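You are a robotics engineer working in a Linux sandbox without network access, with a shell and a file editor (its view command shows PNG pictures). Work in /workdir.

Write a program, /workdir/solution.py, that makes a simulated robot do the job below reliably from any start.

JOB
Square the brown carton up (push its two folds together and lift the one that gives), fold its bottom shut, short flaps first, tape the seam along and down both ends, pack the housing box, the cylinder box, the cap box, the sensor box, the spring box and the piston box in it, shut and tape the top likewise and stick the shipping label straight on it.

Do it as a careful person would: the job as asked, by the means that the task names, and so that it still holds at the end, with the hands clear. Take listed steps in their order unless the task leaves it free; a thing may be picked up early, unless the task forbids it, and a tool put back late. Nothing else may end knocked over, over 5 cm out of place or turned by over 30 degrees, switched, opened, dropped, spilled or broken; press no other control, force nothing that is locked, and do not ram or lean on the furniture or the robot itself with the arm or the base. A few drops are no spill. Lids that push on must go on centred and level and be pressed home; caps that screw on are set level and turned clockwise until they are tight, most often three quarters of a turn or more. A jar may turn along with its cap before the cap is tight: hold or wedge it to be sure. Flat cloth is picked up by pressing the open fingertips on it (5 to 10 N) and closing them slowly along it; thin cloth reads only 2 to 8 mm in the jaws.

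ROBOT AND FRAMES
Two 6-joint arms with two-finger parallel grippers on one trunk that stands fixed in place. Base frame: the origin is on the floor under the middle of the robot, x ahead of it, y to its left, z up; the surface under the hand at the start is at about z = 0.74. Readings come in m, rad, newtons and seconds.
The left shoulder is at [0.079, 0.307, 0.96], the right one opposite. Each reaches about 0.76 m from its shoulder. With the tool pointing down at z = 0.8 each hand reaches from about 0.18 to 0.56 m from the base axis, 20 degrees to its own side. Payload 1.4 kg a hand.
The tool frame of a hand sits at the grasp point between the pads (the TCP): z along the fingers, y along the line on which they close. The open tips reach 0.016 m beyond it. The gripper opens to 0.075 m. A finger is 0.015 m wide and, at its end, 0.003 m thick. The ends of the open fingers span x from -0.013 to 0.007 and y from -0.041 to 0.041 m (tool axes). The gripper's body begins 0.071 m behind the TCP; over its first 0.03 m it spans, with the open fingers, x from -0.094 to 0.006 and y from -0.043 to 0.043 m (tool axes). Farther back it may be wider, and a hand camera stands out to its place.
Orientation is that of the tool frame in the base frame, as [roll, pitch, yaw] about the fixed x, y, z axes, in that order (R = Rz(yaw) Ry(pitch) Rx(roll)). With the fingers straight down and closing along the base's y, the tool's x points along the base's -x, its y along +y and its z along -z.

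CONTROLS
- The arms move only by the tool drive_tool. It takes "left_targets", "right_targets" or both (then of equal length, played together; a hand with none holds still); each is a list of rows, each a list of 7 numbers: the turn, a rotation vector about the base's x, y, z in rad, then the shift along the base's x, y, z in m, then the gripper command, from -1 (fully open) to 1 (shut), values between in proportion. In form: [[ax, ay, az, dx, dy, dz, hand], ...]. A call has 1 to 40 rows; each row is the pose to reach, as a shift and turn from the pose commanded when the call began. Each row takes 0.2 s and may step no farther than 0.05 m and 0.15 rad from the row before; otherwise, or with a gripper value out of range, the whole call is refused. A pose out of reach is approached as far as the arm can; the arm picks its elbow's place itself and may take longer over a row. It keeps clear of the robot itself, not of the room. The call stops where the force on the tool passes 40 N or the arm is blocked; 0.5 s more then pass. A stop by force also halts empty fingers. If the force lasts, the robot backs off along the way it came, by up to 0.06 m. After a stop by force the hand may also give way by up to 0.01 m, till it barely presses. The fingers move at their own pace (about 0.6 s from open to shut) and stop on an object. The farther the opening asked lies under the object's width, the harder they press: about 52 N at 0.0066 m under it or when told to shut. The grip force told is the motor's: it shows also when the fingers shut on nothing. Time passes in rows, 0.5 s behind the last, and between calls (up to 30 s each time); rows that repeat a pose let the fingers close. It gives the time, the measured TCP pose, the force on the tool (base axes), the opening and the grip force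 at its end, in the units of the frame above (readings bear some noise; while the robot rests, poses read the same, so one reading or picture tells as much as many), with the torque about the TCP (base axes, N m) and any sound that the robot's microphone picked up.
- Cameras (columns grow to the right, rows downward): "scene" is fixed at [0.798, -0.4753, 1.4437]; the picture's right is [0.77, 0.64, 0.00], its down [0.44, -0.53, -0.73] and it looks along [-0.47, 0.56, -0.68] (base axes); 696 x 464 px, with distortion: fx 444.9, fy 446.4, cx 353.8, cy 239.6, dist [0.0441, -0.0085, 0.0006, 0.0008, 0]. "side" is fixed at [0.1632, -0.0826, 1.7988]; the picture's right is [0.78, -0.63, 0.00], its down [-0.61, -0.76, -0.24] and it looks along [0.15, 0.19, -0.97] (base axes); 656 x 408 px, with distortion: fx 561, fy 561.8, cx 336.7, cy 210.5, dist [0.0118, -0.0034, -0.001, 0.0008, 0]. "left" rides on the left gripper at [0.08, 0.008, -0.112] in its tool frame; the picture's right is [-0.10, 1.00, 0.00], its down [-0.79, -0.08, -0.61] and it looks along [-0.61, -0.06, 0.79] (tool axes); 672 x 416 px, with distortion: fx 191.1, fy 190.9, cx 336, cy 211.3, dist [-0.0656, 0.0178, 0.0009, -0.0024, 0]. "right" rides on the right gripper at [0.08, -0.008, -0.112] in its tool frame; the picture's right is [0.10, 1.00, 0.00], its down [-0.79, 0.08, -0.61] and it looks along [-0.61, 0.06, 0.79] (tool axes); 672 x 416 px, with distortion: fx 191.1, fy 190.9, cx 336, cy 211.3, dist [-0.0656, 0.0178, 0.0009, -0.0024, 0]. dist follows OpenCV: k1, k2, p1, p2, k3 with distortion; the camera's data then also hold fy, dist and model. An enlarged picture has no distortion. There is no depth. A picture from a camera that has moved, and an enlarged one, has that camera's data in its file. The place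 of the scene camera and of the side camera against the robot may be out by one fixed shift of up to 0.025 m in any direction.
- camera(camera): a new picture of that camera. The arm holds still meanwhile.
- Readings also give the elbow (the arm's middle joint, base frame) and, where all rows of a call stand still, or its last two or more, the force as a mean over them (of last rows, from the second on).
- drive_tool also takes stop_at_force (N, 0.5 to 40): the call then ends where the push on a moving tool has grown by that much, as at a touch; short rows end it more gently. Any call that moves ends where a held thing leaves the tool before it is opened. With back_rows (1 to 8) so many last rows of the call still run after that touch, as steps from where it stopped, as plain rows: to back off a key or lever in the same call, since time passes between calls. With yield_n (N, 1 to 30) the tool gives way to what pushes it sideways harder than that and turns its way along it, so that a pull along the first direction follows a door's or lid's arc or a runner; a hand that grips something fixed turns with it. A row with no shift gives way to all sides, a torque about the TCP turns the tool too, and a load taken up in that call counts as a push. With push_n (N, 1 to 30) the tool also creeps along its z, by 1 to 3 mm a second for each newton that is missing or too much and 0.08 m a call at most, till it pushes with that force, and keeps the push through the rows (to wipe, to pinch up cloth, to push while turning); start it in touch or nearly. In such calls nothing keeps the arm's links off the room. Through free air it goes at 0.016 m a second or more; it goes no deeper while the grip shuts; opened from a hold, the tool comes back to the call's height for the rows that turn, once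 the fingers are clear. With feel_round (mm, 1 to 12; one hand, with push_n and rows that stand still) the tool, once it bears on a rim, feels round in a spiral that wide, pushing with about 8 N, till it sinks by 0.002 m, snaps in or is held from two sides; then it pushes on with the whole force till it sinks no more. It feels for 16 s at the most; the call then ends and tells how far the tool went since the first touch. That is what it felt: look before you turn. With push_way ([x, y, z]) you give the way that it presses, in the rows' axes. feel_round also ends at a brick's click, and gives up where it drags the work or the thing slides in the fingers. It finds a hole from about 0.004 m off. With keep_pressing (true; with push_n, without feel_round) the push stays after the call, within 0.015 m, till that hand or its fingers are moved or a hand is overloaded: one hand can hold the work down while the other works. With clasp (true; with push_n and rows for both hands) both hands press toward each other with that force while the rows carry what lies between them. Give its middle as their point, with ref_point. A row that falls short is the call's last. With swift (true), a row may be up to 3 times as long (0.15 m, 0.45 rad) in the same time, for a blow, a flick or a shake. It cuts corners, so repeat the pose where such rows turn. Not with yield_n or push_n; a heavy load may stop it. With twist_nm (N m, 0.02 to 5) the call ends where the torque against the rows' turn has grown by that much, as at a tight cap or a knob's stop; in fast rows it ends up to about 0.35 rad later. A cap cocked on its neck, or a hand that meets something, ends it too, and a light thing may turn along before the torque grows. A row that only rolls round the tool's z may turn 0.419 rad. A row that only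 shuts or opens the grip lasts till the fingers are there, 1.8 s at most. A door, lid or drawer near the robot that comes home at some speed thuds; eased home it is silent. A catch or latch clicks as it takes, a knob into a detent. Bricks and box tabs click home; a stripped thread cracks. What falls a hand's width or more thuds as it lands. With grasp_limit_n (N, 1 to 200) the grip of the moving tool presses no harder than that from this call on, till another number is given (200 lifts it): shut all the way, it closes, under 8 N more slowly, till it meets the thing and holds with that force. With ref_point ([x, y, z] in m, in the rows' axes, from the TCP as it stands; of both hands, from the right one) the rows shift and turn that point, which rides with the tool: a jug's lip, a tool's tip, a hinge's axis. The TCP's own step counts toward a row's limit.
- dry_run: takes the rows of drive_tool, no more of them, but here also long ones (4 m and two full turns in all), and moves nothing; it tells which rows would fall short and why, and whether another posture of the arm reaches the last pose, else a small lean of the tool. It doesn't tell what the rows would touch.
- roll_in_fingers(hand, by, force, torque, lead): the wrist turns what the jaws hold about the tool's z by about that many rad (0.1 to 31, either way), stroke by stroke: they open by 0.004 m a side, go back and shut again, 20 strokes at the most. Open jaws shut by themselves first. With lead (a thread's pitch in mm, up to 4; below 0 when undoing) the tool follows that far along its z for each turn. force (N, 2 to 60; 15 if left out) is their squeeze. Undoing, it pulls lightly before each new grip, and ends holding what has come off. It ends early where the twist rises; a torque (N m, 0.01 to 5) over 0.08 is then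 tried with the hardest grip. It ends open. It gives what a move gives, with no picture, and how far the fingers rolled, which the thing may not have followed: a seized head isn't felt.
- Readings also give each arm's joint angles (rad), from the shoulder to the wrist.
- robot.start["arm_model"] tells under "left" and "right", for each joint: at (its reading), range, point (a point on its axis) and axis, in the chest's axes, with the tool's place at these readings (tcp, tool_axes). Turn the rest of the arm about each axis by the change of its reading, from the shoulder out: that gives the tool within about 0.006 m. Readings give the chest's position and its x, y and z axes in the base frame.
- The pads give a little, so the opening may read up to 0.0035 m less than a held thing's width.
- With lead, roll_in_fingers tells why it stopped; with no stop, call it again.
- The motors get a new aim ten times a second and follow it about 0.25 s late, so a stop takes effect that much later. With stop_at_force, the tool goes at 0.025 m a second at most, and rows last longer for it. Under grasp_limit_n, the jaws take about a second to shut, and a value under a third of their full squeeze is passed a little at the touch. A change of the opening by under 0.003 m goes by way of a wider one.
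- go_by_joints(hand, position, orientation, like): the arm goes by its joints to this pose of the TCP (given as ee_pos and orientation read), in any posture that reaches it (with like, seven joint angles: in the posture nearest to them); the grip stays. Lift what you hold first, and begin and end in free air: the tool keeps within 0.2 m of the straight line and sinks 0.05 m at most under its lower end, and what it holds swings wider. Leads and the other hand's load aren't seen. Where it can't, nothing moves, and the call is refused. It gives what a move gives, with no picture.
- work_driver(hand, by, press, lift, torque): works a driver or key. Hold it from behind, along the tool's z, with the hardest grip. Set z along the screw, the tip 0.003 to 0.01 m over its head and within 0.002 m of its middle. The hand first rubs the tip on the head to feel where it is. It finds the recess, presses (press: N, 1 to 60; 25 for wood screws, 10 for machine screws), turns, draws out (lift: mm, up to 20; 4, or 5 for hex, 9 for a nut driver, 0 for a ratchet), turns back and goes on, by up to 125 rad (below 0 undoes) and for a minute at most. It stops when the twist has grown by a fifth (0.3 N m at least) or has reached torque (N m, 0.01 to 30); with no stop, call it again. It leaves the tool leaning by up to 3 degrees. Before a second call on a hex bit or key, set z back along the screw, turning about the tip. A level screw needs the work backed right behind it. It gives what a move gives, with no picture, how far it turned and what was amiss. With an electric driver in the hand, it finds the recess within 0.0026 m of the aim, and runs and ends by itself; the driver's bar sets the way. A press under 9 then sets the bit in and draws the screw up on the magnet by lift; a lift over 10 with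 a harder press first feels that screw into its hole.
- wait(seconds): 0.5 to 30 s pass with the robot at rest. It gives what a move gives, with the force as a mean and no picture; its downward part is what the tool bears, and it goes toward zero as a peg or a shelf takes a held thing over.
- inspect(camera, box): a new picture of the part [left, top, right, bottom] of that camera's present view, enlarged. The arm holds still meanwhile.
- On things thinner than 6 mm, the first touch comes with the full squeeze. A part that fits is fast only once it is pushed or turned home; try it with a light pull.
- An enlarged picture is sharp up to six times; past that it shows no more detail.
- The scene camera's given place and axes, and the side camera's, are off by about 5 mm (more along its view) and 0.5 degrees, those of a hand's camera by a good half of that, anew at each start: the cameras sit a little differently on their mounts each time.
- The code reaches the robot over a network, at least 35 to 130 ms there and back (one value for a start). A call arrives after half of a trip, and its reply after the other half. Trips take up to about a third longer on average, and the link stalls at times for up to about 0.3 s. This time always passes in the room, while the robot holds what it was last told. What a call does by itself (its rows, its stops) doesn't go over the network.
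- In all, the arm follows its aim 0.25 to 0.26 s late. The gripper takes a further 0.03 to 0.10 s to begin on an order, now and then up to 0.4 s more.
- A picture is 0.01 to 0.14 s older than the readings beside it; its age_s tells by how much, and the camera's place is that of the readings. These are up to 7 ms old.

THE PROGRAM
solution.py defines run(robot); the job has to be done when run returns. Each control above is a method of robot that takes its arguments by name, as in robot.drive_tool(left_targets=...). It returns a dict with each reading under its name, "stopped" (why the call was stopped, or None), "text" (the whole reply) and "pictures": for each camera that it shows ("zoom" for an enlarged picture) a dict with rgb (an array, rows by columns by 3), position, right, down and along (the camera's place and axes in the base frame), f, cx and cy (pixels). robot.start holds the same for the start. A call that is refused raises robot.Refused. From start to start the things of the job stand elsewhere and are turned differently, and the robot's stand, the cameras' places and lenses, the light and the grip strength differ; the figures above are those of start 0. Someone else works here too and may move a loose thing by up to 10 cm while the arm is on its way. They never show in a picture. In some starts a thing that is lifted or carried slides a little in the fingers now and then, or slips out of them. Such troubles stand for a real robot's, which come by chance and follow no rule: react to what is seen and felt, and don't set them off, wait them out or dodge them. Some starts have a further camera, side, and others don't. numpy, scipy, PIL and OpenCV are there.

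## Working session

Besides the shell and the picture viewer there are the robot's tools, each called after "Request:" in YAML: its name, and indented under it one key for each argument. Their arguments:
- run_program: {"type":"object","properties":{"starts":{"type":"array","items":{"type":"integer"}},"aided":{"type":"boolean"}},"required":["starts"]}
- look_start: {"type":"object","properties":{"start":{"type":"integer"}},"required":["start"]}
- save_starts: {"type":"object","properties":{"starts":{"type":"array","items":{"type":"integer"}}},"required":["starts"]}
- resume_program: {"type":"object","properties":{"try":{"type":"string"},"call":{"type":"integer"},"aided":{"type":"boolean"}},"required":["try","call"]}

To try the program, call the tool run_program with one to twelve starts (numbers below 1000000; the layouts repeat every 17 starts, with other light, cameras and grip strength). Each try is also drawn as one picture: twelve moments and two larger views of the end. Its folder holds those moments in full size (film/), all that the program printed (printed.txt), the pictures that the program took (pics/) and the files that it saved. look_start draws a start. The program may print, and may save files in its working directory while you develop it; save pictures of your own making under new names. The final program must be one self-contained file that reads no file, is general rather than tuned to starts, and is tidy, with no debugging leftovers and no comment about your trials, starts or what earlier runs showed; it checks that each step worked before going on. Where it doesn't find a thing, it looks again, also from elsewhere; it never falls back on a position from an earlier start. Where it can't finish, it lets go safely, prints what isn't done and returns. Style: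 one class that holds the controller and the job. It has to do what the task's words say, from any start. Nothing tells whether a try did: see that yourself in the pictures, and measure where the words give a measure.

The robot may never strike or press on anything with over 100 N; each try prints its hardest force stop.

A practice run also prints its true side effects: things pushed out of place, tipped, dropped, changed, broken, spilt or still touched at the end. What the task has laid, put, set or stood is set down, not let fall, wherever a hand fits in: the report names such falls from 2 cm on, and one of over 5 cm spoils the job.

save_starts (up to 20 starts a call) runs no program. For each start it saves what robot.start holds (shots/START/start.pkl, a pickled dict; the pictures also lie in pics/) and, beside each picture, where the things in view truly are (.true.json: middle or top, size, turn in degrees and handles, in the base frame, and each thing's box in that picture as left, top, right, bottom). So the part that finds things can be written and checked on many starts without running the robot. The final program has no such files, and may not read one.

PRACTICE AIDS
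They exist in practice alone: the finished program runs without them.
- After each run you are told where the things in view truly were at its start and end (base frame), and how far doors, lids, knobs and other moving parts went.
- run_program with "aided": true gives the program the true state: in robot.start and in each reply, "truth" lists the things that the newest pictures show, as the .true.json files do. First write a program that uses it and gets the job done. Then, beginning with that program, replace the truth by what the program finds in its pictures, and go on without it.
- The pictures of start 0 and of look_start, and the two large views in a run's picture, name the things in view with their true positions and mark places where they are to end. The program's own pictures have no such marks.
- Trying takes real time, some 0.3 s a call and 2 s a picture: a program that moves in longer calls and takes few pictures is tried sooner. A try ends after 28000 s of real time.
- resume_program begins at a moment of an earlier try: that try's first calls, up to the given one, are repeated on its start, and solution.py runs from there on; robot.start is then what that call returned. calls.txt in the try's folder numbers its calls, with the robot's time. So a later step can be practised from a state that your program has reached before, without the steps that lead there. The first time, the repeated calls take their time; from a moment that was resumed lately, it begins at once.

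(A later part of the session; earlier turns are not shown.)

```bash
cd /workdir; wc -l src/*.py; ls
```

```text
   101 src/a_geom.py
   105 src/b_arm.py
   436 src/c_vision.py
   123 src/d_aims.py
   407 src/e_moves.py
   342 src/f_core.py
   113 src/g_survey.py
   282 src/h_carton.py
    68 src/i_job.py
  1977 total
__pycache__
dev.py
job.py
lib.py
pics
runs
shots
solution.py
src
start0
tools
v
```

```bash
cd /workdir; cat src/d_aims.py src/e_moves.py
```

```text
# ---------------------------------------------------------------- what the hands aim for

# What a hand carries: its name, its balls, its weight and its centre of gravity, in the tool frame.
Load = namedtuple("Load", "name balls weight centre")
NO_LOAD = Load("", np.zeros((0, 4)), 0, ZERO)

# A true pose of the tool, its opening, the force that it exerts at a point of its own frame, and a torque.
Aim = namedtuple("Aim", "pos rot opening force at torque load", defaults=(0, ZERO, TIP, ZERO, NO_LOAD))

# Aims that the hands reach together, at `pace` metres a row, and keep for `hold` rows;
# `grips` is the width of what they must then have between their fingers. An `exact` step is corrected by the readings.
Step = namedtuple("Step", "left right pace hold grips exact", defaults=(None, None, 0.03, 0, None, False))

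# A function that gives steps in the frame of a site, and its arguments' least, best and greatest values.
Recipe = namedtuple("Recipe", "steps choices")
Plan = namedtuple("Plan", "margin site steps costs")

# An arm as balls: the hand with its load where it truly is, the hand where it is told to go, and the links;
# and the room that its joints have left, in radians.
Body = namedtuple("Body", "hand told links room")


def hull(points):
    return cv2.approxPolyDP(cv2.convexHull(np.float32(points)[:, :2].copy()), 0.002, True)[:, 0]


def rim_balls(carton):
    """Balls round the foot of the carton's outline, in the frame of its site."""
    corners = np.vstack([part.shape.starts @ part.rot.T + part.pos for part in carton._replace(site=ZERO).parts()])
    points = np.vstack(np.linspace(hull(corners), np.roll(hull(corners), 1, 0), 12))
    return np.array([(*point, z, 0.005) for point in points
                     for z in np.arange(TABLE + 0.003, min(corners[:, 2].max(), TABLE + 0.04), 0.03)])


def shadow(balls, height):
    """An upright solid round those of the balls that reach below this height."""
    rings = [ball[:3] + ball[3] * heading(angle) for ball in balls if ball[2] - ball[3] < height
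             for angle in range(0, 360, 45)]
    return Part(prism(hull(rings), 0, height), ZERO, np.eye(3), "")


def touching(point, rot, opening=0, force=ZERO, at=TIP, torque=ZERO, load=NO_LOAD):
    """The aim that brings the tool's point `at` to the given point."""
    return Aim(point - rot @ at, rot, opening, force, at, torque, load)


def shifted(aim, by, **changes):
    """The aim moved aside, exerting no force."""
    return aim._replace(**{"pos": aim.pos + by, "force": ZERO, "torque": ZERO, **changes})


def blend(start, end, share):
    pos, force, at, torque = (getattr(start, name) * (1 - share) + getattr(end, name) * share
                              for name in ("pos", "force", "at", "torque"))
    rot = from_rotvec(share * to_rotvec(end.rot @ start.rot.T)) @ start.rot
    return Aim(pos, rot, end.opening, force, at, torque, end.load)


def loaded(hand, aim, joints):
    """The joint angles to ask for in place of these, so that the soft joints bear the aim's load and force."""
    joints = np.clip(joints, *JOINT_RANGE.T)
    if not (aim.force.any() or aim.load.weight):
        return joints
    arm, weight = chain(hand, joints), aim.load.weight * Z
    moments = (aim.torque + cross(arm.rot @ aim.at, aim.force) + cross(arm.rot @ aim.load.centre, weight)
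               + cross((arm.tcp - arm.points).T, aim.force + weight).T)
    return joints + (arm.axes * moments).sum(1) / JOINT_STIFFNESS


def aims_of(step):
    return {hand: aim for hand, aim in zip(HANDS, step) if aim}


def at_site(site, steps):
    """Steps given in the frame of a site on the table (x, y, yaw), in the base frame."""
    origin, rot = vec(*site[:2], 0), turn(Z, site[2])
    return [step._replace(**{hand: aim._replace(pos=origin + rot @ aim.pos, rot=rot @ aim.rot,
                                                force=rot @ aim.force, torque=rot @ aim.torque)
                             for hand, aim in aims_of(step).items()}) for step in steps]


def seen_from(site, other):
    """One site in the frame of another."""
    return vec(*(turn(Z, -site[2])[:2, :2] @ np.subtract(other, site)[:2]), wrap(other[2] - site[2]))


def alike(site, other):
    return np.abs(seen_from(site, other) / (0.012, 0.012, 8)).max() < 1


def planes(parts):
    """The parts' faces in the base frame: normals, offsets, and where each part's sides and its two ends begin."""
    normals = [part.shape.normals @ part.rot.T for part in parts]
    return (np.vstack(normals), np.concatenate([part.shape.offsets + n @ part.pos for part, n in zip(parts, normals)]),
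            np.cumsum([0] + [count for n in normals for count in (len(n) - 2, 2)])[:-1])


def gap(balls, solids):
    """A lower bound of the distance between balls and the solids with these planes."""
    normals, offsets, starts = solids
    beyond = np.maximum.reduceat(balls[:, :3] @ normals.T - offsets, starts, axis=1)
    most, least = np.maximum(beyond[:, ::2], beyond[:, 1::2]), np.minimum(beyond[:, ::2], beyond[:, 1::2])
    return (np.where(least > 0, np.hypot(most, least), most) - balls[:, 3:]).min()


BEAM = Part(block(-0.13, 0.13, -0.46, 0.46, 0.86, 0.9), np.zeros(3), np.eye(3), "")
POLE = Part(disc(0, 0, 0.01, 0, 2), np.zeros(3), np.eye(3), "")
STAND = planes([BEAM, POLE, BEAM._replace(shape=block(-0.13, 0.146, -0.46, 0.46, 0.6, 0.85))])
TABLE_TOP = Part(block(-1, 2, -2, 2, 0, TABLE - 0.02), np.zeros(3), np.eye(3), "")
EASE = 0.012
PARKED = vec(-0.25, -0.1, 1.9, 1.34, 1.57, -0.25)
OVER_MIDDLE = [(0.9, 0.45, 1.3, 1.3, 1.57, 0.9), (1.0, 0.5, 1.4, 1.3, 2.2, 0.3), (0.8, 0.5, 1.3, 1.2, 1.7, -1.5),
               (-0.2, -0.4, 2.7, 0.0, 0.8, -0.7), (0.5, 0.2, 2.3, -0.2, 0.9, 1.0), (-0.1, 0.4, 2.0, 1.2, 1.1, 0.8)]
OVER_SIDE = [(-0.25, 0.0, 1.75, 1.35, 1.57, 0.1), (-0.2, -0.1, 1.9, 1.3, 1.7, 1.7), (0.1, -0.2, 2.5, 0.5, 2.3, -1.0)]

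# How far the readings may be out. An arm: its joints' zeros, its camera's mount and its own mount.
ARM_DOUBT = np.repeat([0.015, 0.05, 0.0012, 0.005, 0.006, 0.007], 3)
CAMERA_DOUBT = np.repeat([0.02, 0.01], 3)
VIEW_DOUBT = np.repeat([0.0008, 0.003], 3)
PLACE_DOUBT = vec(0.03, 0.03, 10)


# ---------------------------------------------------------------- recipes
# In the frame of the carton's site x runs along the carton to the right and y away from the robot.

def leaning(along, away, x):
    """A tool that points down, then by one angle along x and by another away from the robot."""
    return turn(X, away) @ frame(sin(along) * X - cos(along) * Z, x=x)


def watching(height, yaw, hands):
    """Each hand turns its camera to the end of the carton on its own side."""
    def steps(*choice):
        aims = {}
        for hand, (around, above, distance, roll) in zip(hands, np.reshape(choice, (-1, 4))):
            back = SIDE[hand] * cos(above) * heading(around) + sin(above) * Z
            rot = frame(-back, x=Z) @ turn(Z, -SIDE[hand] * roll) @ turn(Y, 10)
            aims[hand] = touching(height * Z + distance * back, rot, WIDE, at=EYE)
        return [Step(**aims)]

    return Recipe(steps, [choice for hand in hands for choice in (
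        (-120, np.clip(-90 - 20 * SIDE[hand] - yaw, -55, 55), 120), (25, 42, 55), (0.3, 0.38, 0.48), (-20, 70, 120))])


def carrying(take, give, shift, friction=0.0):
    """Takes hold as one recipe says, goes to another site and lets go as another says, backwards."""
    def steps(*choice):
        first, last = take.steps(*choice), give.steps(*choice)
        way = first[-1:]
        for share in np.linspace(0, 1, 4 + int(abs(shift[2]) / 15))[1:]:
            aims = {hand: blend(aim, getattr(last[-1], hand), share) for hand, aim in aims_of(first[-1]).items()}
            for hand, aim in aims_of(*at_site(share * shift, [Step(**aims)])).items():
                aims[hand] = aim._replace(force=aim.force + friction * unit(aim.pos - getattr(way[-1], hand).pos))
            way.append(Step(**aims, pace=0.01, hold=2 * int(share)))
        return first + way[1:] + at_site(shift, [later._replace(**aims_of(step), grips=None)
                                                 for step, later in zip(last[::-1], last[-1:] + last[::-1])])

    return Recipe(steps, take.choices)


def pressing():
    """Both hands press on the flat carton, so that it slides along with them."""
    def steps(*choice):
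        def both(height, force, **how):
            return Step(*(touching(vec(x, y, TABLE + height), leaning(along, away, heading(yaw)), 0, -force * Z)
                          for x, y, along, away, yaw in (choice[:5], choice[5:])), **how)

        return [both(0.1, 0), both(0.025, 0), both(0.008, 4, pace=0.005, hold=1)]

    return Recipe(steps, [(-0.08, -0.05, 0.02), (-0.04, 0, 0.04), (-15, 15, 35), (-10, 10, 40), (-150, -90, -30),
                          (0.13, 0.19, 0.23), (-0.04, 0, 0.04), (-35, -15, 15), (-10, 10, 40), (-150, -90, -30)])


def squaring():
    """The shut fingertips push the folds together; the right one lifts its fold over to the crease's stop."""
    def steps(aside, spare, lean_left, lean_right):
        def left(back=0.0, up=0.0, force=ZERO):
            return touching(vec(-END - back, aside, TABLE + 0.0015 + up), leaning(32, lean_left, -Y), 0, force, CORNER)

        def right(angle, radius=0.15, force=0):
            return touching(vec(0.111 + radius * cos(angle), aside, TABLE + 0.004 + radius * sin(angle)),
                            leaning(-32, lean_right, -Y), 0, -force * X, CORNER)

        beside = right(0, 0.152 + spare)
        return [Step(left(spare, 0.1), shifted(beside, 0.1 * Z)), Step(left(spare, 0.02), shifted(beside, 0.02 * Z)),
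                Step(left(spare, 0, -2 * Z), beside, 0.005), Step(left(0, 0, 2 * X - 4 * Z), right(0, force=2), 0.005),
                *(Step(left(0, 0, force * X - 6 * Z), right(angle, force=force), 0.008)
                  for angle, force in ((0, 14), (15, 13), (30, 8), (45, 5.5), (60, 4), (80, 3), (105, 2))),
                Step(left(0.01, 0.05), right(108, 0.147)), Step(left(0.12, 0.2)),
                *(Step(None, right(angle, radius), 0.008, hold) for angle, radius, hold in
                  ((125, 0.145, 0), (140, 0.145, 0), (155, 0.145, 4), (140, 0.154, 0), (120, 0.16, 0),
                   (100, 0.166, 0), (75, 0.174, 0), (65, 0.21, 0)))]

    return Recipe(steps, [(-0.035, -0.005, 0.03), (0.008, 0.015, 0.016), (-5, 0, 35), (-5, 0, 35)])


def rolling(depth, height, near, above, skew=0.0, middle=0.0):
    """Clasps the ends off centre and lifts, so that the carton tips a quarter turn away from the robot.

    `depth` and `height` are the carton's half sizes; the clasp is `near` and `above` from its middle.
    """
    def steps(along_left, along_right, lean_left, lean_right):
        def both(point, spare, **how):
            aims = []
            for side, along, lean in ((-1, along_left, lean_left), (1, along_right, lean_right)):
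                rot = leaning(-side * along, lean, -Y - 0.42 * side * X)
                aims.append(touching(point + side * (END + 0.002 + spare) * X + side * skew * lift(point), rot, 0,
                                     ZERO if spare else vec(-4.5 * side, 0, 0.45), CORNER))
            return at_site((0, middle, 0), [Step(*aims, **how)])[0]

        def lift(point):
            return Z if point[1] == start[1] else Y

        start, end = vec(0, -near, TABLE + height + above), vec(0, above, TABLE + depth + near)
        apex = vec(0, above, TABLE + np.hypot(depth + near, height + above) + 0.012)
        return [both(start + 0.11 * Z, 0.04), both(start, 0.025), both(start, 0, pace=0.005, hold=2),
                both(apex, 0, pace=0.005, hold=4), both(end, 0, pace=0.005, hold=3),
                both(end, 0.025, pace=0.01), both(end + 0.06 * Z, 0.05)]

    return Recipe(steps, [(28, 36, 45), (28, 36, 45), (0, 25, 55), (0, 25, 55)])


ROLL_UP = rolling(RIM, FLANK, 0.035, -0.003, 0.004)
OFF_MIDDLE = (RIM - FACE) / 2
ROLL_DOWN = rolling(FLANK, RIM - OFF_MIDDLE, 0.055, 0.05)
ROLL_OVER = rolling(RIM - OFF_MIDDLE, FLANK, 0.009, 0.006, middle=-OFF_MIDDLE)


def pinching(corner):
    """Both hands pinch the upright short flaps of the tube."""
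    def steps(*leans):
        def both(height, opening, **how):
            return Step(*(Aim(vec(side * (END - CARD / 2), 0, TABLE + RIM + SHORT_HINGE + FLAP + height),
                              turn(Z, corner - 90) @ leaning(0, lean, -Y), opening)
                          for side, lean in zip((-1, 1), leans)), **how)

        return [both(0.035, 0.04), both(-0.013, 0.04, pace=0.015), both(-0.013, 0, hold=4, grips=CARD),
                both(-0.009, 0)]

    return Recipe(steps, [(0, 15, 45), (0, 15, 45)])


TUCKING_SITE = vec(0.39, 0, -75)


def tucking(centre, deepest):
    """The open fingertips bend both short flaps inward, far past level, because they spring back."""
    def on_flap(side, lean, angle, force, up):
        inward, radius = -side * X, np.interp(angle, (30, 110, 150), (0.062, 0.04, 0.05))
        normal = sin(angle) * Z - cos(angle) * inward
        point = (vec(side * (END - CARD / 2), 0, centre + SHORT_HINGE + up)
                 + radius * (sin(angle) * inward + cos(angle) * Z) + CARD / 2 * normal)
        rot = leaning(-side * np.interp(angle, (110, 150, 175), (35, 22, 4)), lean, -inward)
        return touching(point, rot, 0.05, -force * normal, CORNER)

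    def steps(*leans):
        def both(angle, force=0, up=0.0, **how):
            return Step(*(on_flap(side, lean, angle, force, up) for side, lean in zip((-1, 1), leans)), **how)

        angles = np.linspace(10, deepest, 9)
        return [both(-25, up=0.04), both(-20), *(both(angle, 4, pace=0.008) for angle in angles),
                both(deepest, 4, hold=7), *(both(angle, pace=0.015) for angle in angles[-2:2:-2]), both(40, up=0.05)]

    return Recipe(steps, [(-5, 3, 9), (-5, 3, 9)])


def on_far_flap(centre, x, along, angle=0, opening=0, up=0.0, force=ZERO, torque=ZERO):
    """The left hand at the rim of the far long flap, which is folded by this angle."""
    hinge, rot = vec(x, FLANK - CARD / 2, centre + LONG_HINGE), leaning(along, angle, -X)
    pos = hinge + turn(X, angle) @ ((0.06 + up) * Z)
    return Aim(pos, rot, opening, force, rot.T @ (hinge - pos), torque)


def towing(centre, bent=0):
    """The left hand pinches the far flap, which stands bent by this angle."""
    def steps(x, along):
        pinch = partial(on_far_flap, centre, x, along, bent)
        return [Step(pinch(0.04, 0.05)), Step(pinch(0.04), pace=0.015), Step(pinch(), hold=4, grips=CARD)]

    return Recipe(steps, [(-0.08, -0.02, 0.04), (-20, 10, 50)])


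HOLD_CHOICES = [(-0.085, -0.07, -0.055), (25, 38, 55)]


def holding_down(centre, x, along, force, angle=90, tilt=0, opening=0.05):
    """The left hand's open fingertips on the far flap, and on both long flaps once they are shut."""
    normal = sin(angle) * Z + cos(angle) * Y
    point = (vec(x + 0.008, FLANK - CARD / 2, centre + LONG_HINGE + 0.003 * (1 - tilt / 62))
             + np.interp(angle, (65, 90), (0.055, 0.05)) * (cos(angle) * Z - sin(angle) * Y) + CARD * normal)
    aim = touching(point, leaning(along, tilt, -X), opening, -force * normal, CORNER + opening / 2 * Y)
    return aim._replace(at=CORNER) if force > 12 else aim


NEAR_CHOICES = [(-45, -25, 0), (20, 30, 50), (-130, -90, -30)]


def on_near_flap(centre, x, along, away, yaw, angle, force=0, up=0.0):
    """The right hand's shut fingertips on the outside of the near long flap."""
    normal = sin(angle) * Z - cos(angle) * Y
    point = (vec(x, CARD / 2 - FLANK, centre + LONG_HINGE + up) + 0.007 * normal
             + np.interp(angle, (30, 90), (0.06, 0.05)) * (sin(angle) * Y + cos(angle) * Z))
    return touching(point, leaning(along, away, heading(yaw)), 0, -force * normal)


def shutting_bottom(bent=0):
    """The left hand folds the far flap part of the way and backs the tube, while the right one folds the near flap."""
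    def steps(x, along, right_x, *right):
        def far(angle, backing=0.0):
            return on_far_flap(TABLE + RIM, x, along, angle, force=vec(0, -backing, -4),
                               torque=vec(0.3 + angle / 400, 0, backing * (x - right_x)))

        near, down = partial(on_near_flap, TABLE + RIM, right_x, *right), partial(holding_down, TABLE + RIM, x, along)
        above, *pinch = towing(TABLE + RIM, bent).steps(x, along)
        return [above._replace(right=near(-25, 0, 0.03)), *pinch, Step(far(15), near(-20)), Step(far(33)),
                *(Step(far(33, 5 * cos(angle)), near(angle, 6), 0.01) for angle in (0, 20, 45, 70, 90)),
                Step(far(45), near(90, 11), 0.01), Step(far(62), pace=0.01),
                *(Step(down(10, *how), pace=0.01)
                  for how in ((62, 55, 0.015), (64, 40, 0.03), (68, 20, 0.045), (75,), (90,))),
                Step(down(18), pace=0.01, hold=2), Step(right=near(90), pace=0.01), Step(right=near(0, 0, 0.04))]

    return Recipe(steps, HOLD_CHOICES + [(0.02, 0.035, 0.06)] + NEAR_CHOICES)


def pressing_shut(centre, along, near):
    """Steps that fold the near flap while the left hand presses on the far one, and leave that hand on both."""
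    down = partial(holding_down, centre, -0.072, along)
    back = down(19, 90, -14, 0.012)
    return [Step(back, pace=0.01, hold=1),
            *(Step(back._replace(force=back.force - 3 * cos(angle) * Y), near(angle, 7), 0.008)
              for angle in (0, 20, 45, 70, 90)),
            Step(down(10, 90, -14), near(90, 11), 0.008), Step(down(18), pace=0.01, hold=2),
            Step(right=near(90), pace=0.01), Step(right=near(0, 0, 0.04))]


def shutting_top(bent=0):
    """Shuts the far flap and then the near one over the packed carton's short flaps, which spring up.

    Till the far flap holds them, the sloping edge of the right hand's fingers lies level on the rims of both.
    """
    def steps(along, hold_along, bridge_away, *right):
        def far(angle):
            return pinch(angle, force=-3 * Z, torque=(0.3 + angle / 400) * X)

        def bridge(height, force=0):
            aim = touching(vec(-0.055, -0.024, TABLE + FACE + SHORT_HINGE + height), leaning(-37, bridge_away, -X), 0,
                           -force * Z, TIP - 0.008 * X)
            return aim._replace(at=vec(-0.05, 0, -0.017))

        def down(force, angle=90, tilt=0, opening=0.05):
            x, lean = (np.interp(tilt, (-14, 35), ends) for ends in ((-0.076, -0.092), (hold_along, along)))
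            return holding_down(TABLE + FACE, x, lean, force, angle, tilt, opening)

        near, pinch = partial(on_near_flap, TABLE + FACE, *right), partial(on_far_flap, TABLE + FACE, -0.096, along)
        return [Step(pinch(bent, 0.04, 0.045), bridge(0.1)), Step(pinch(bent, 0.04), pace=0.015),
                Step(pinch(bent), hold=4, grips=CARD), Step(right=bridge(0.04), pace=0.015),
                Step(right=bridge(-0.006, 6), pace=0.006, hold=1), Step(far(15)), Step(far(40), hold=1),
                Step(right=bridge(0.1), pace=0.012), Step(right=near(-25, 0, 0.045)), Step(far(53), near(-20)),
                Step(far(74), near(0), 0.01, 1),
                *(Step(down(*how), near(0, 2), 0.008) for how in (
                    (8, 73, 60, 0.011), (8, 73, 35, 0.018), (10, 77, 15, 0.026), (12, 90, -14, 0.03))),
                *pressing_shut(TABLE + FACE, hold_along, near)]

    return Recipe(steps, [(66, 70, 76), (15, 28, 45), (-5, 3, 10), (-0.02, -0.005, 0.03)] + NEAR_CHOICES)


def shutting_again(centre, bent):
    """Presses down long flaps that have sprung back, the far one to this angle."""
    def steps(along, *right):
        far, near = partial(holding_down, centre, -0.072, along, tilt=-14, opening=0.012), partial(on_near_flap, centre, *right)
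        return [Step(shifted(far(0, 15), 0.02 * Z), near(-25, 0, 0.03)), Step(far(0, bent - 15), near(-20), 0.015),
                *(Step(far(force, angle), near(0, 2), 0.008) for force, angle in np.linspace((3, bent), (12, 90), 4)),
                *pressing_shut(centre, along, near)]

    return Recipe(steps, [(15, 30, 55), (0, 0.03, 0.06)] + NEAR_CHOICES)


# A grasp is the pose of the tool in the frame of what it holds.
GUN_GRASP = vec(-0.045, -0.0175, -0.003), leaning(30, 0, X)
GUN_LOAD = Load("gun", np.array([
    *((x, -0.0175, 0, 0.016) for x in (-0.135, -0.11, -0.085)), (0.12, -0.038, 0, 0.028),
    *((*vec(0.035, 0.0095, 0) + 0.028 * heading(angle), 0.028) for angle in range(0, 360, 60))]), 4.3, 0.01 * X)


def holding(load, grasp, point, rot, at=ZERO, force=ZERO):
    """The aim that gives a held thing this turn and brings its point `at` to the given point."""
    pos, back = -grasp[1].T @ grasp[0], grasp[1].T
    return touching(point, rot @ grasp[1], 0, force, pos + back @ at,
                    load=load._replace(balls=placed(load.balls, pos, back), centre=pos + back @ load.centre))


def taking(hand, held, width, opening):
    """Steps that take up a thing of this width; `held` is the aim that holds it where it lies."""
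    empty = held._replace(load=NO_LOAD, opening=opening)
    return [Step(**{hand: aim}, **how) for aim, how in (
        (shifted(empty, 0.07 * Z), {}), (empty, {"pace": 0.012, "hold": 1}),
        (empty._replace(opening=0), {"hold": 4, "grips": width}), (shifted(held, 0.006 * Z), {"pace": 0.005}),
        (shifted(held, 0.07 * Z), {"pace": 0.015, "grips": width}))]


def taking_gun(grasp=GUN_GRASP):
    return taking("right", holding(GUN_LOAD, grasp, (TABLE + GUN_HEIGHT) * Z, np.eye(3)), 0.022, 0.06)


TAPING_SITE = vec(0.45, -0.05, -37)


def taping(centre, grasp=GUN_GRASP):
    """Rolls tape up the right end, along the seam and down the left end, and cuts it off.

    The left hand holds the flaps till the tape does, and then backs the carton from beside the seam.
    """
    def roll(x, z, tilt, along=0, up=0, **how):
        aim = holding(GUN_LOAD, grasp, vec(x, -0.002, centre + FACE + z), turn(Y, tilt) @ turn(X, 90), ROLLER,
                      vec(along, 0, up))
        return Step(right=aim, **{"pace": 0.006, **how})

    def steps(x, along, back_x, back_along, back_away, back_yaw):
        hold, out, radius = holding_down(centre, x, along, 18), END + ROLLER_RADIUS, ROLLER_RADIUS
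        back = touching(vec(back_x, 0.058, centre + FACE + 0.002), leaning(back_along, back_away, heading(back_yaw)),
                        0, -13 * Z)
        return [roll(out + 0.03, 0.03, 80)._replace(left=hold), roll(out + 0.018, -0.052, 88, pace=0.02, exact=True),
                roll(out, -0.052, 88, -4.5, hold=2), roll(out, -0.017, 88, -4, 0.5, exact=True),
                roll(out, -0.008, 88, -1.2, 0.5), roll(out - 0.003, 0.008, 88, -1, 0.5),
                roll(END - 0.005, radius, 88, -0.5, -1), roll(END - 0.012, radius, 88, -0.5, -5),
                roll(0.035, radius, 78, -0.5, -7, exact=True),
                Step(shifted(hold, ZERO), pace=0.01), Step(shifted(hold, vec(-0.02, 0.02, 0.04), opening=0)),
                Step(shifted(back, 0.03 * Z)), Step(back, pace=0.01),
                roll(-0.04, radius, 60, -0.5, -7), roll(0.02 - END, radius, 44, -0.5, -6),
                roll(0.004 - END, radius, 41, 0, -2.5), roll(-out - 0.003, 0.004, 39, 0, -0.5),
                roll(-out - 0.005, -0.015, 37), roll(-out, -0.013, 37, 4, -0.5, exact=True),
                roll(-out, -0.055, 37, 4.5, -0.5), roll(-out, -0.054, 62, 3, -1),
                roll(-out - 0.025, -0.05, 62), roll(-out - 0.025, 0.05, 62, pace=0.015),
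                Step(shifted(back, 0.04 * Z), pace=0.015)]

    return Recipe(steps, HOLD_CHOICES + [(-0.06, 0, 0.03), (-10, 15, 45), (-60, -42, -20), (120, 180, 240)])


# Where each box goes in the carton: its middle, what it stands on, the grasp's place along it and the tool's lean.
Slot = namedtuple("Slot", "x y above grasp along")
SLOTS = {"housing": Slot(0.055, 0.03, 0, -0.037, 8), "cylinder": Slot(0.055, -0.03, 0, -0.037, 8),
         "cap": Slot(-0.036, -0.03, 0, 0.035, 0), "sensor": Slot(-0.032, 0.03, 0, 0.031, 0),
         "spring": Slot(0.004, -0.03, 0.036, 0.005, 4), "piston": Slot(0.004, 0.03, 0.03, 0.005, 4)}
CARTON_FLOOR = TABLE + 0.008
PACKING_SITE = vec(0.41, 0.0, -40)


def box_load(name):
    length, width, height = BOXES[name][1]
    return Load(name, np.array([(x * (length / 2 - 0.012), y * (width / 2 - 0.012), 0.014, 0.014)
                                for x in (-1, 0, 1) for y in (-1, 1)]), 0.8, height / 2 * Z)


def box_grasp(name, lean=0):
    aim = touching(vec(SLOTS[name].grasp, 0, BOXES[name][1][2] - 0.014), leaning(SLOTS[name].along, lean, -X))
    return aim.pos, aim.rot


def taking_box(name, foot):
    """Takes up a box, in the frame of its place."""
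    def steps(lean):
        width = BOXES[name][1][1]
        return taking("left", holding(box_load(name), box_grasp(name, lean), foot * Z, np.eye(3)), width, width + 0.02)

    return Recipe(steps, [(-25, 0, 25)])


def stowing(name, grasp=None):
    """Lowers a box into the carton between the upright flaps, and sets it down in its slot."""
    slot, opening = SLOTS[name], BOXES[name][1][1] + 0.006

    def steps(tilt):
        def at(x, y, z, along=0, force=0):
            rot, point = turn(X, 8 * y / 0.03) @ turn(Y, -along), vec(x, y, z)
            return holding(box_load(name), grasp or box_grasp(name), point, rot, slot.grasp * X, -force * Z)

        x, foot, back = slot.x + slot.grasp, CARTON_FLOOR + slot.above + 0.003, 0.014 * (slot.x < 0)
        way = [at(x, 0, TABLE + FACE + RIM + 0.018 + (0.044 + slot.grasp) * sin(tilt), tilt),
               at(x, 0.3 * slot.y, CARTON_FLOOR + 0.09, 0.3 * tilt), at(x - back, slot.y, CARTON_FLOOR + 0.05),
               at(x - back, slot.y, foot + 0.022), at(x, slot.y, foot + 0.018)]
        down = at(x, slot.y, foot, force=1.5)
        return [*(Step(aim, pace=0.012) for aim in way), Step(down, pace=0.006, hold=1),
                Step(shifted(down, 0.001 * Z, opening=opening, load=NO_LOAD), hold=3),
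                *(Step(aim._replace(opening=opening, load=NO_LOAD), pace=0.015) for aim in way[::-1])]

    return Recipe(steps, [(0, 15, 35)])


LABEL_LOAD = Load("label", np.array([(x, 0, z, 0.02) for x in (-0.025, 0.025) for z in (0.05, 0.1)]), 0, ZERO)
LABEL_SPOT = vec(0, -0.032, 0)
CARTON_TOP = TABLE + 2 * FACE


def on_label(middle, back=0.0, up=0.0, opening=0, load=NO_LOAD):
    """The right hand at the free end of a label that lies with its middle at this point."""
    return touching(middle + vec(-0.043 - back, 0, up), turn(Y, 35) @ frame(X, x=-Y), opening, load=load)


def taking_label():
    """Pinches the end that sticks out of the feeder and peels the label off."""
    at = partial(on_label, (TABLE + FEEDER_HEIGHT) * Z)
    return [Step(right=at(0.05, 0.06, 0.035)), Step(right=at(0.025, 0.01, 0.035), pace=0.015),
            Step(right=at(0, -0.001, 0.035), pace=0.005, exact=True), Step(right=at(0, 0.002), hold=4),
            Step(right=at(0.01, 0.02), pace=0.005), Step(right=at(0.04, 0.11, load=LABEL_LOAD), pace=0.01)]


def labelling():
    """Lays the label on the near long flap, its hanging end first, and draws the fingers out from under it."""
    at = partial(on_label, LABEL_SPOT + CARTON_TOP * Z)
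    return [Step(right=at(-0.03, 0.11, load=LABEL_LOAD)), Step(right=at(-0.03, 0.085), pace=0.01, exact=True),
            *(Step(right=at(0.1 * cos(angle) - 0.1, 0.1 * sin(angle)), pace=0.005) for angle in (45, 30, 18, 6)),
            Step(right=at(0, 0.008, 0.012), hold=3), Step(right=at(0.028, 0.007, 0.012), pace=0.003),
            Step(right=at(0.04, 0.06, 0.012))]


def dabbing():
    """The fingertips press the label down spot by spot, in the frame of its place."""
    def steps(along):
        def at(x, opening, up, force=0):
            return touching(vec(x, 0, CARTON_TOP + up), leaning(along, 0, -X), opening, -force * Z)

        return [Step(right=at(-0.045, 0.054, 0.06)), *(
            step for opening, way in ((0.054, 1), (0.018, -1)) for x in np.linspace(-0.046, 0.046, 6)[::way]
            for step in (Step(right=at(x, opening, 0.008)), Step(right=at(x, opening, 0, 8), pace=0.008, hold=2),
                         Step(right=at(x, opening, 0.008), pace=0.012, hold=1))), Step(right=at(-0.045, 0.018, 0.06))]

    return Recipe(steps, [(-25, 0, 25)])
```

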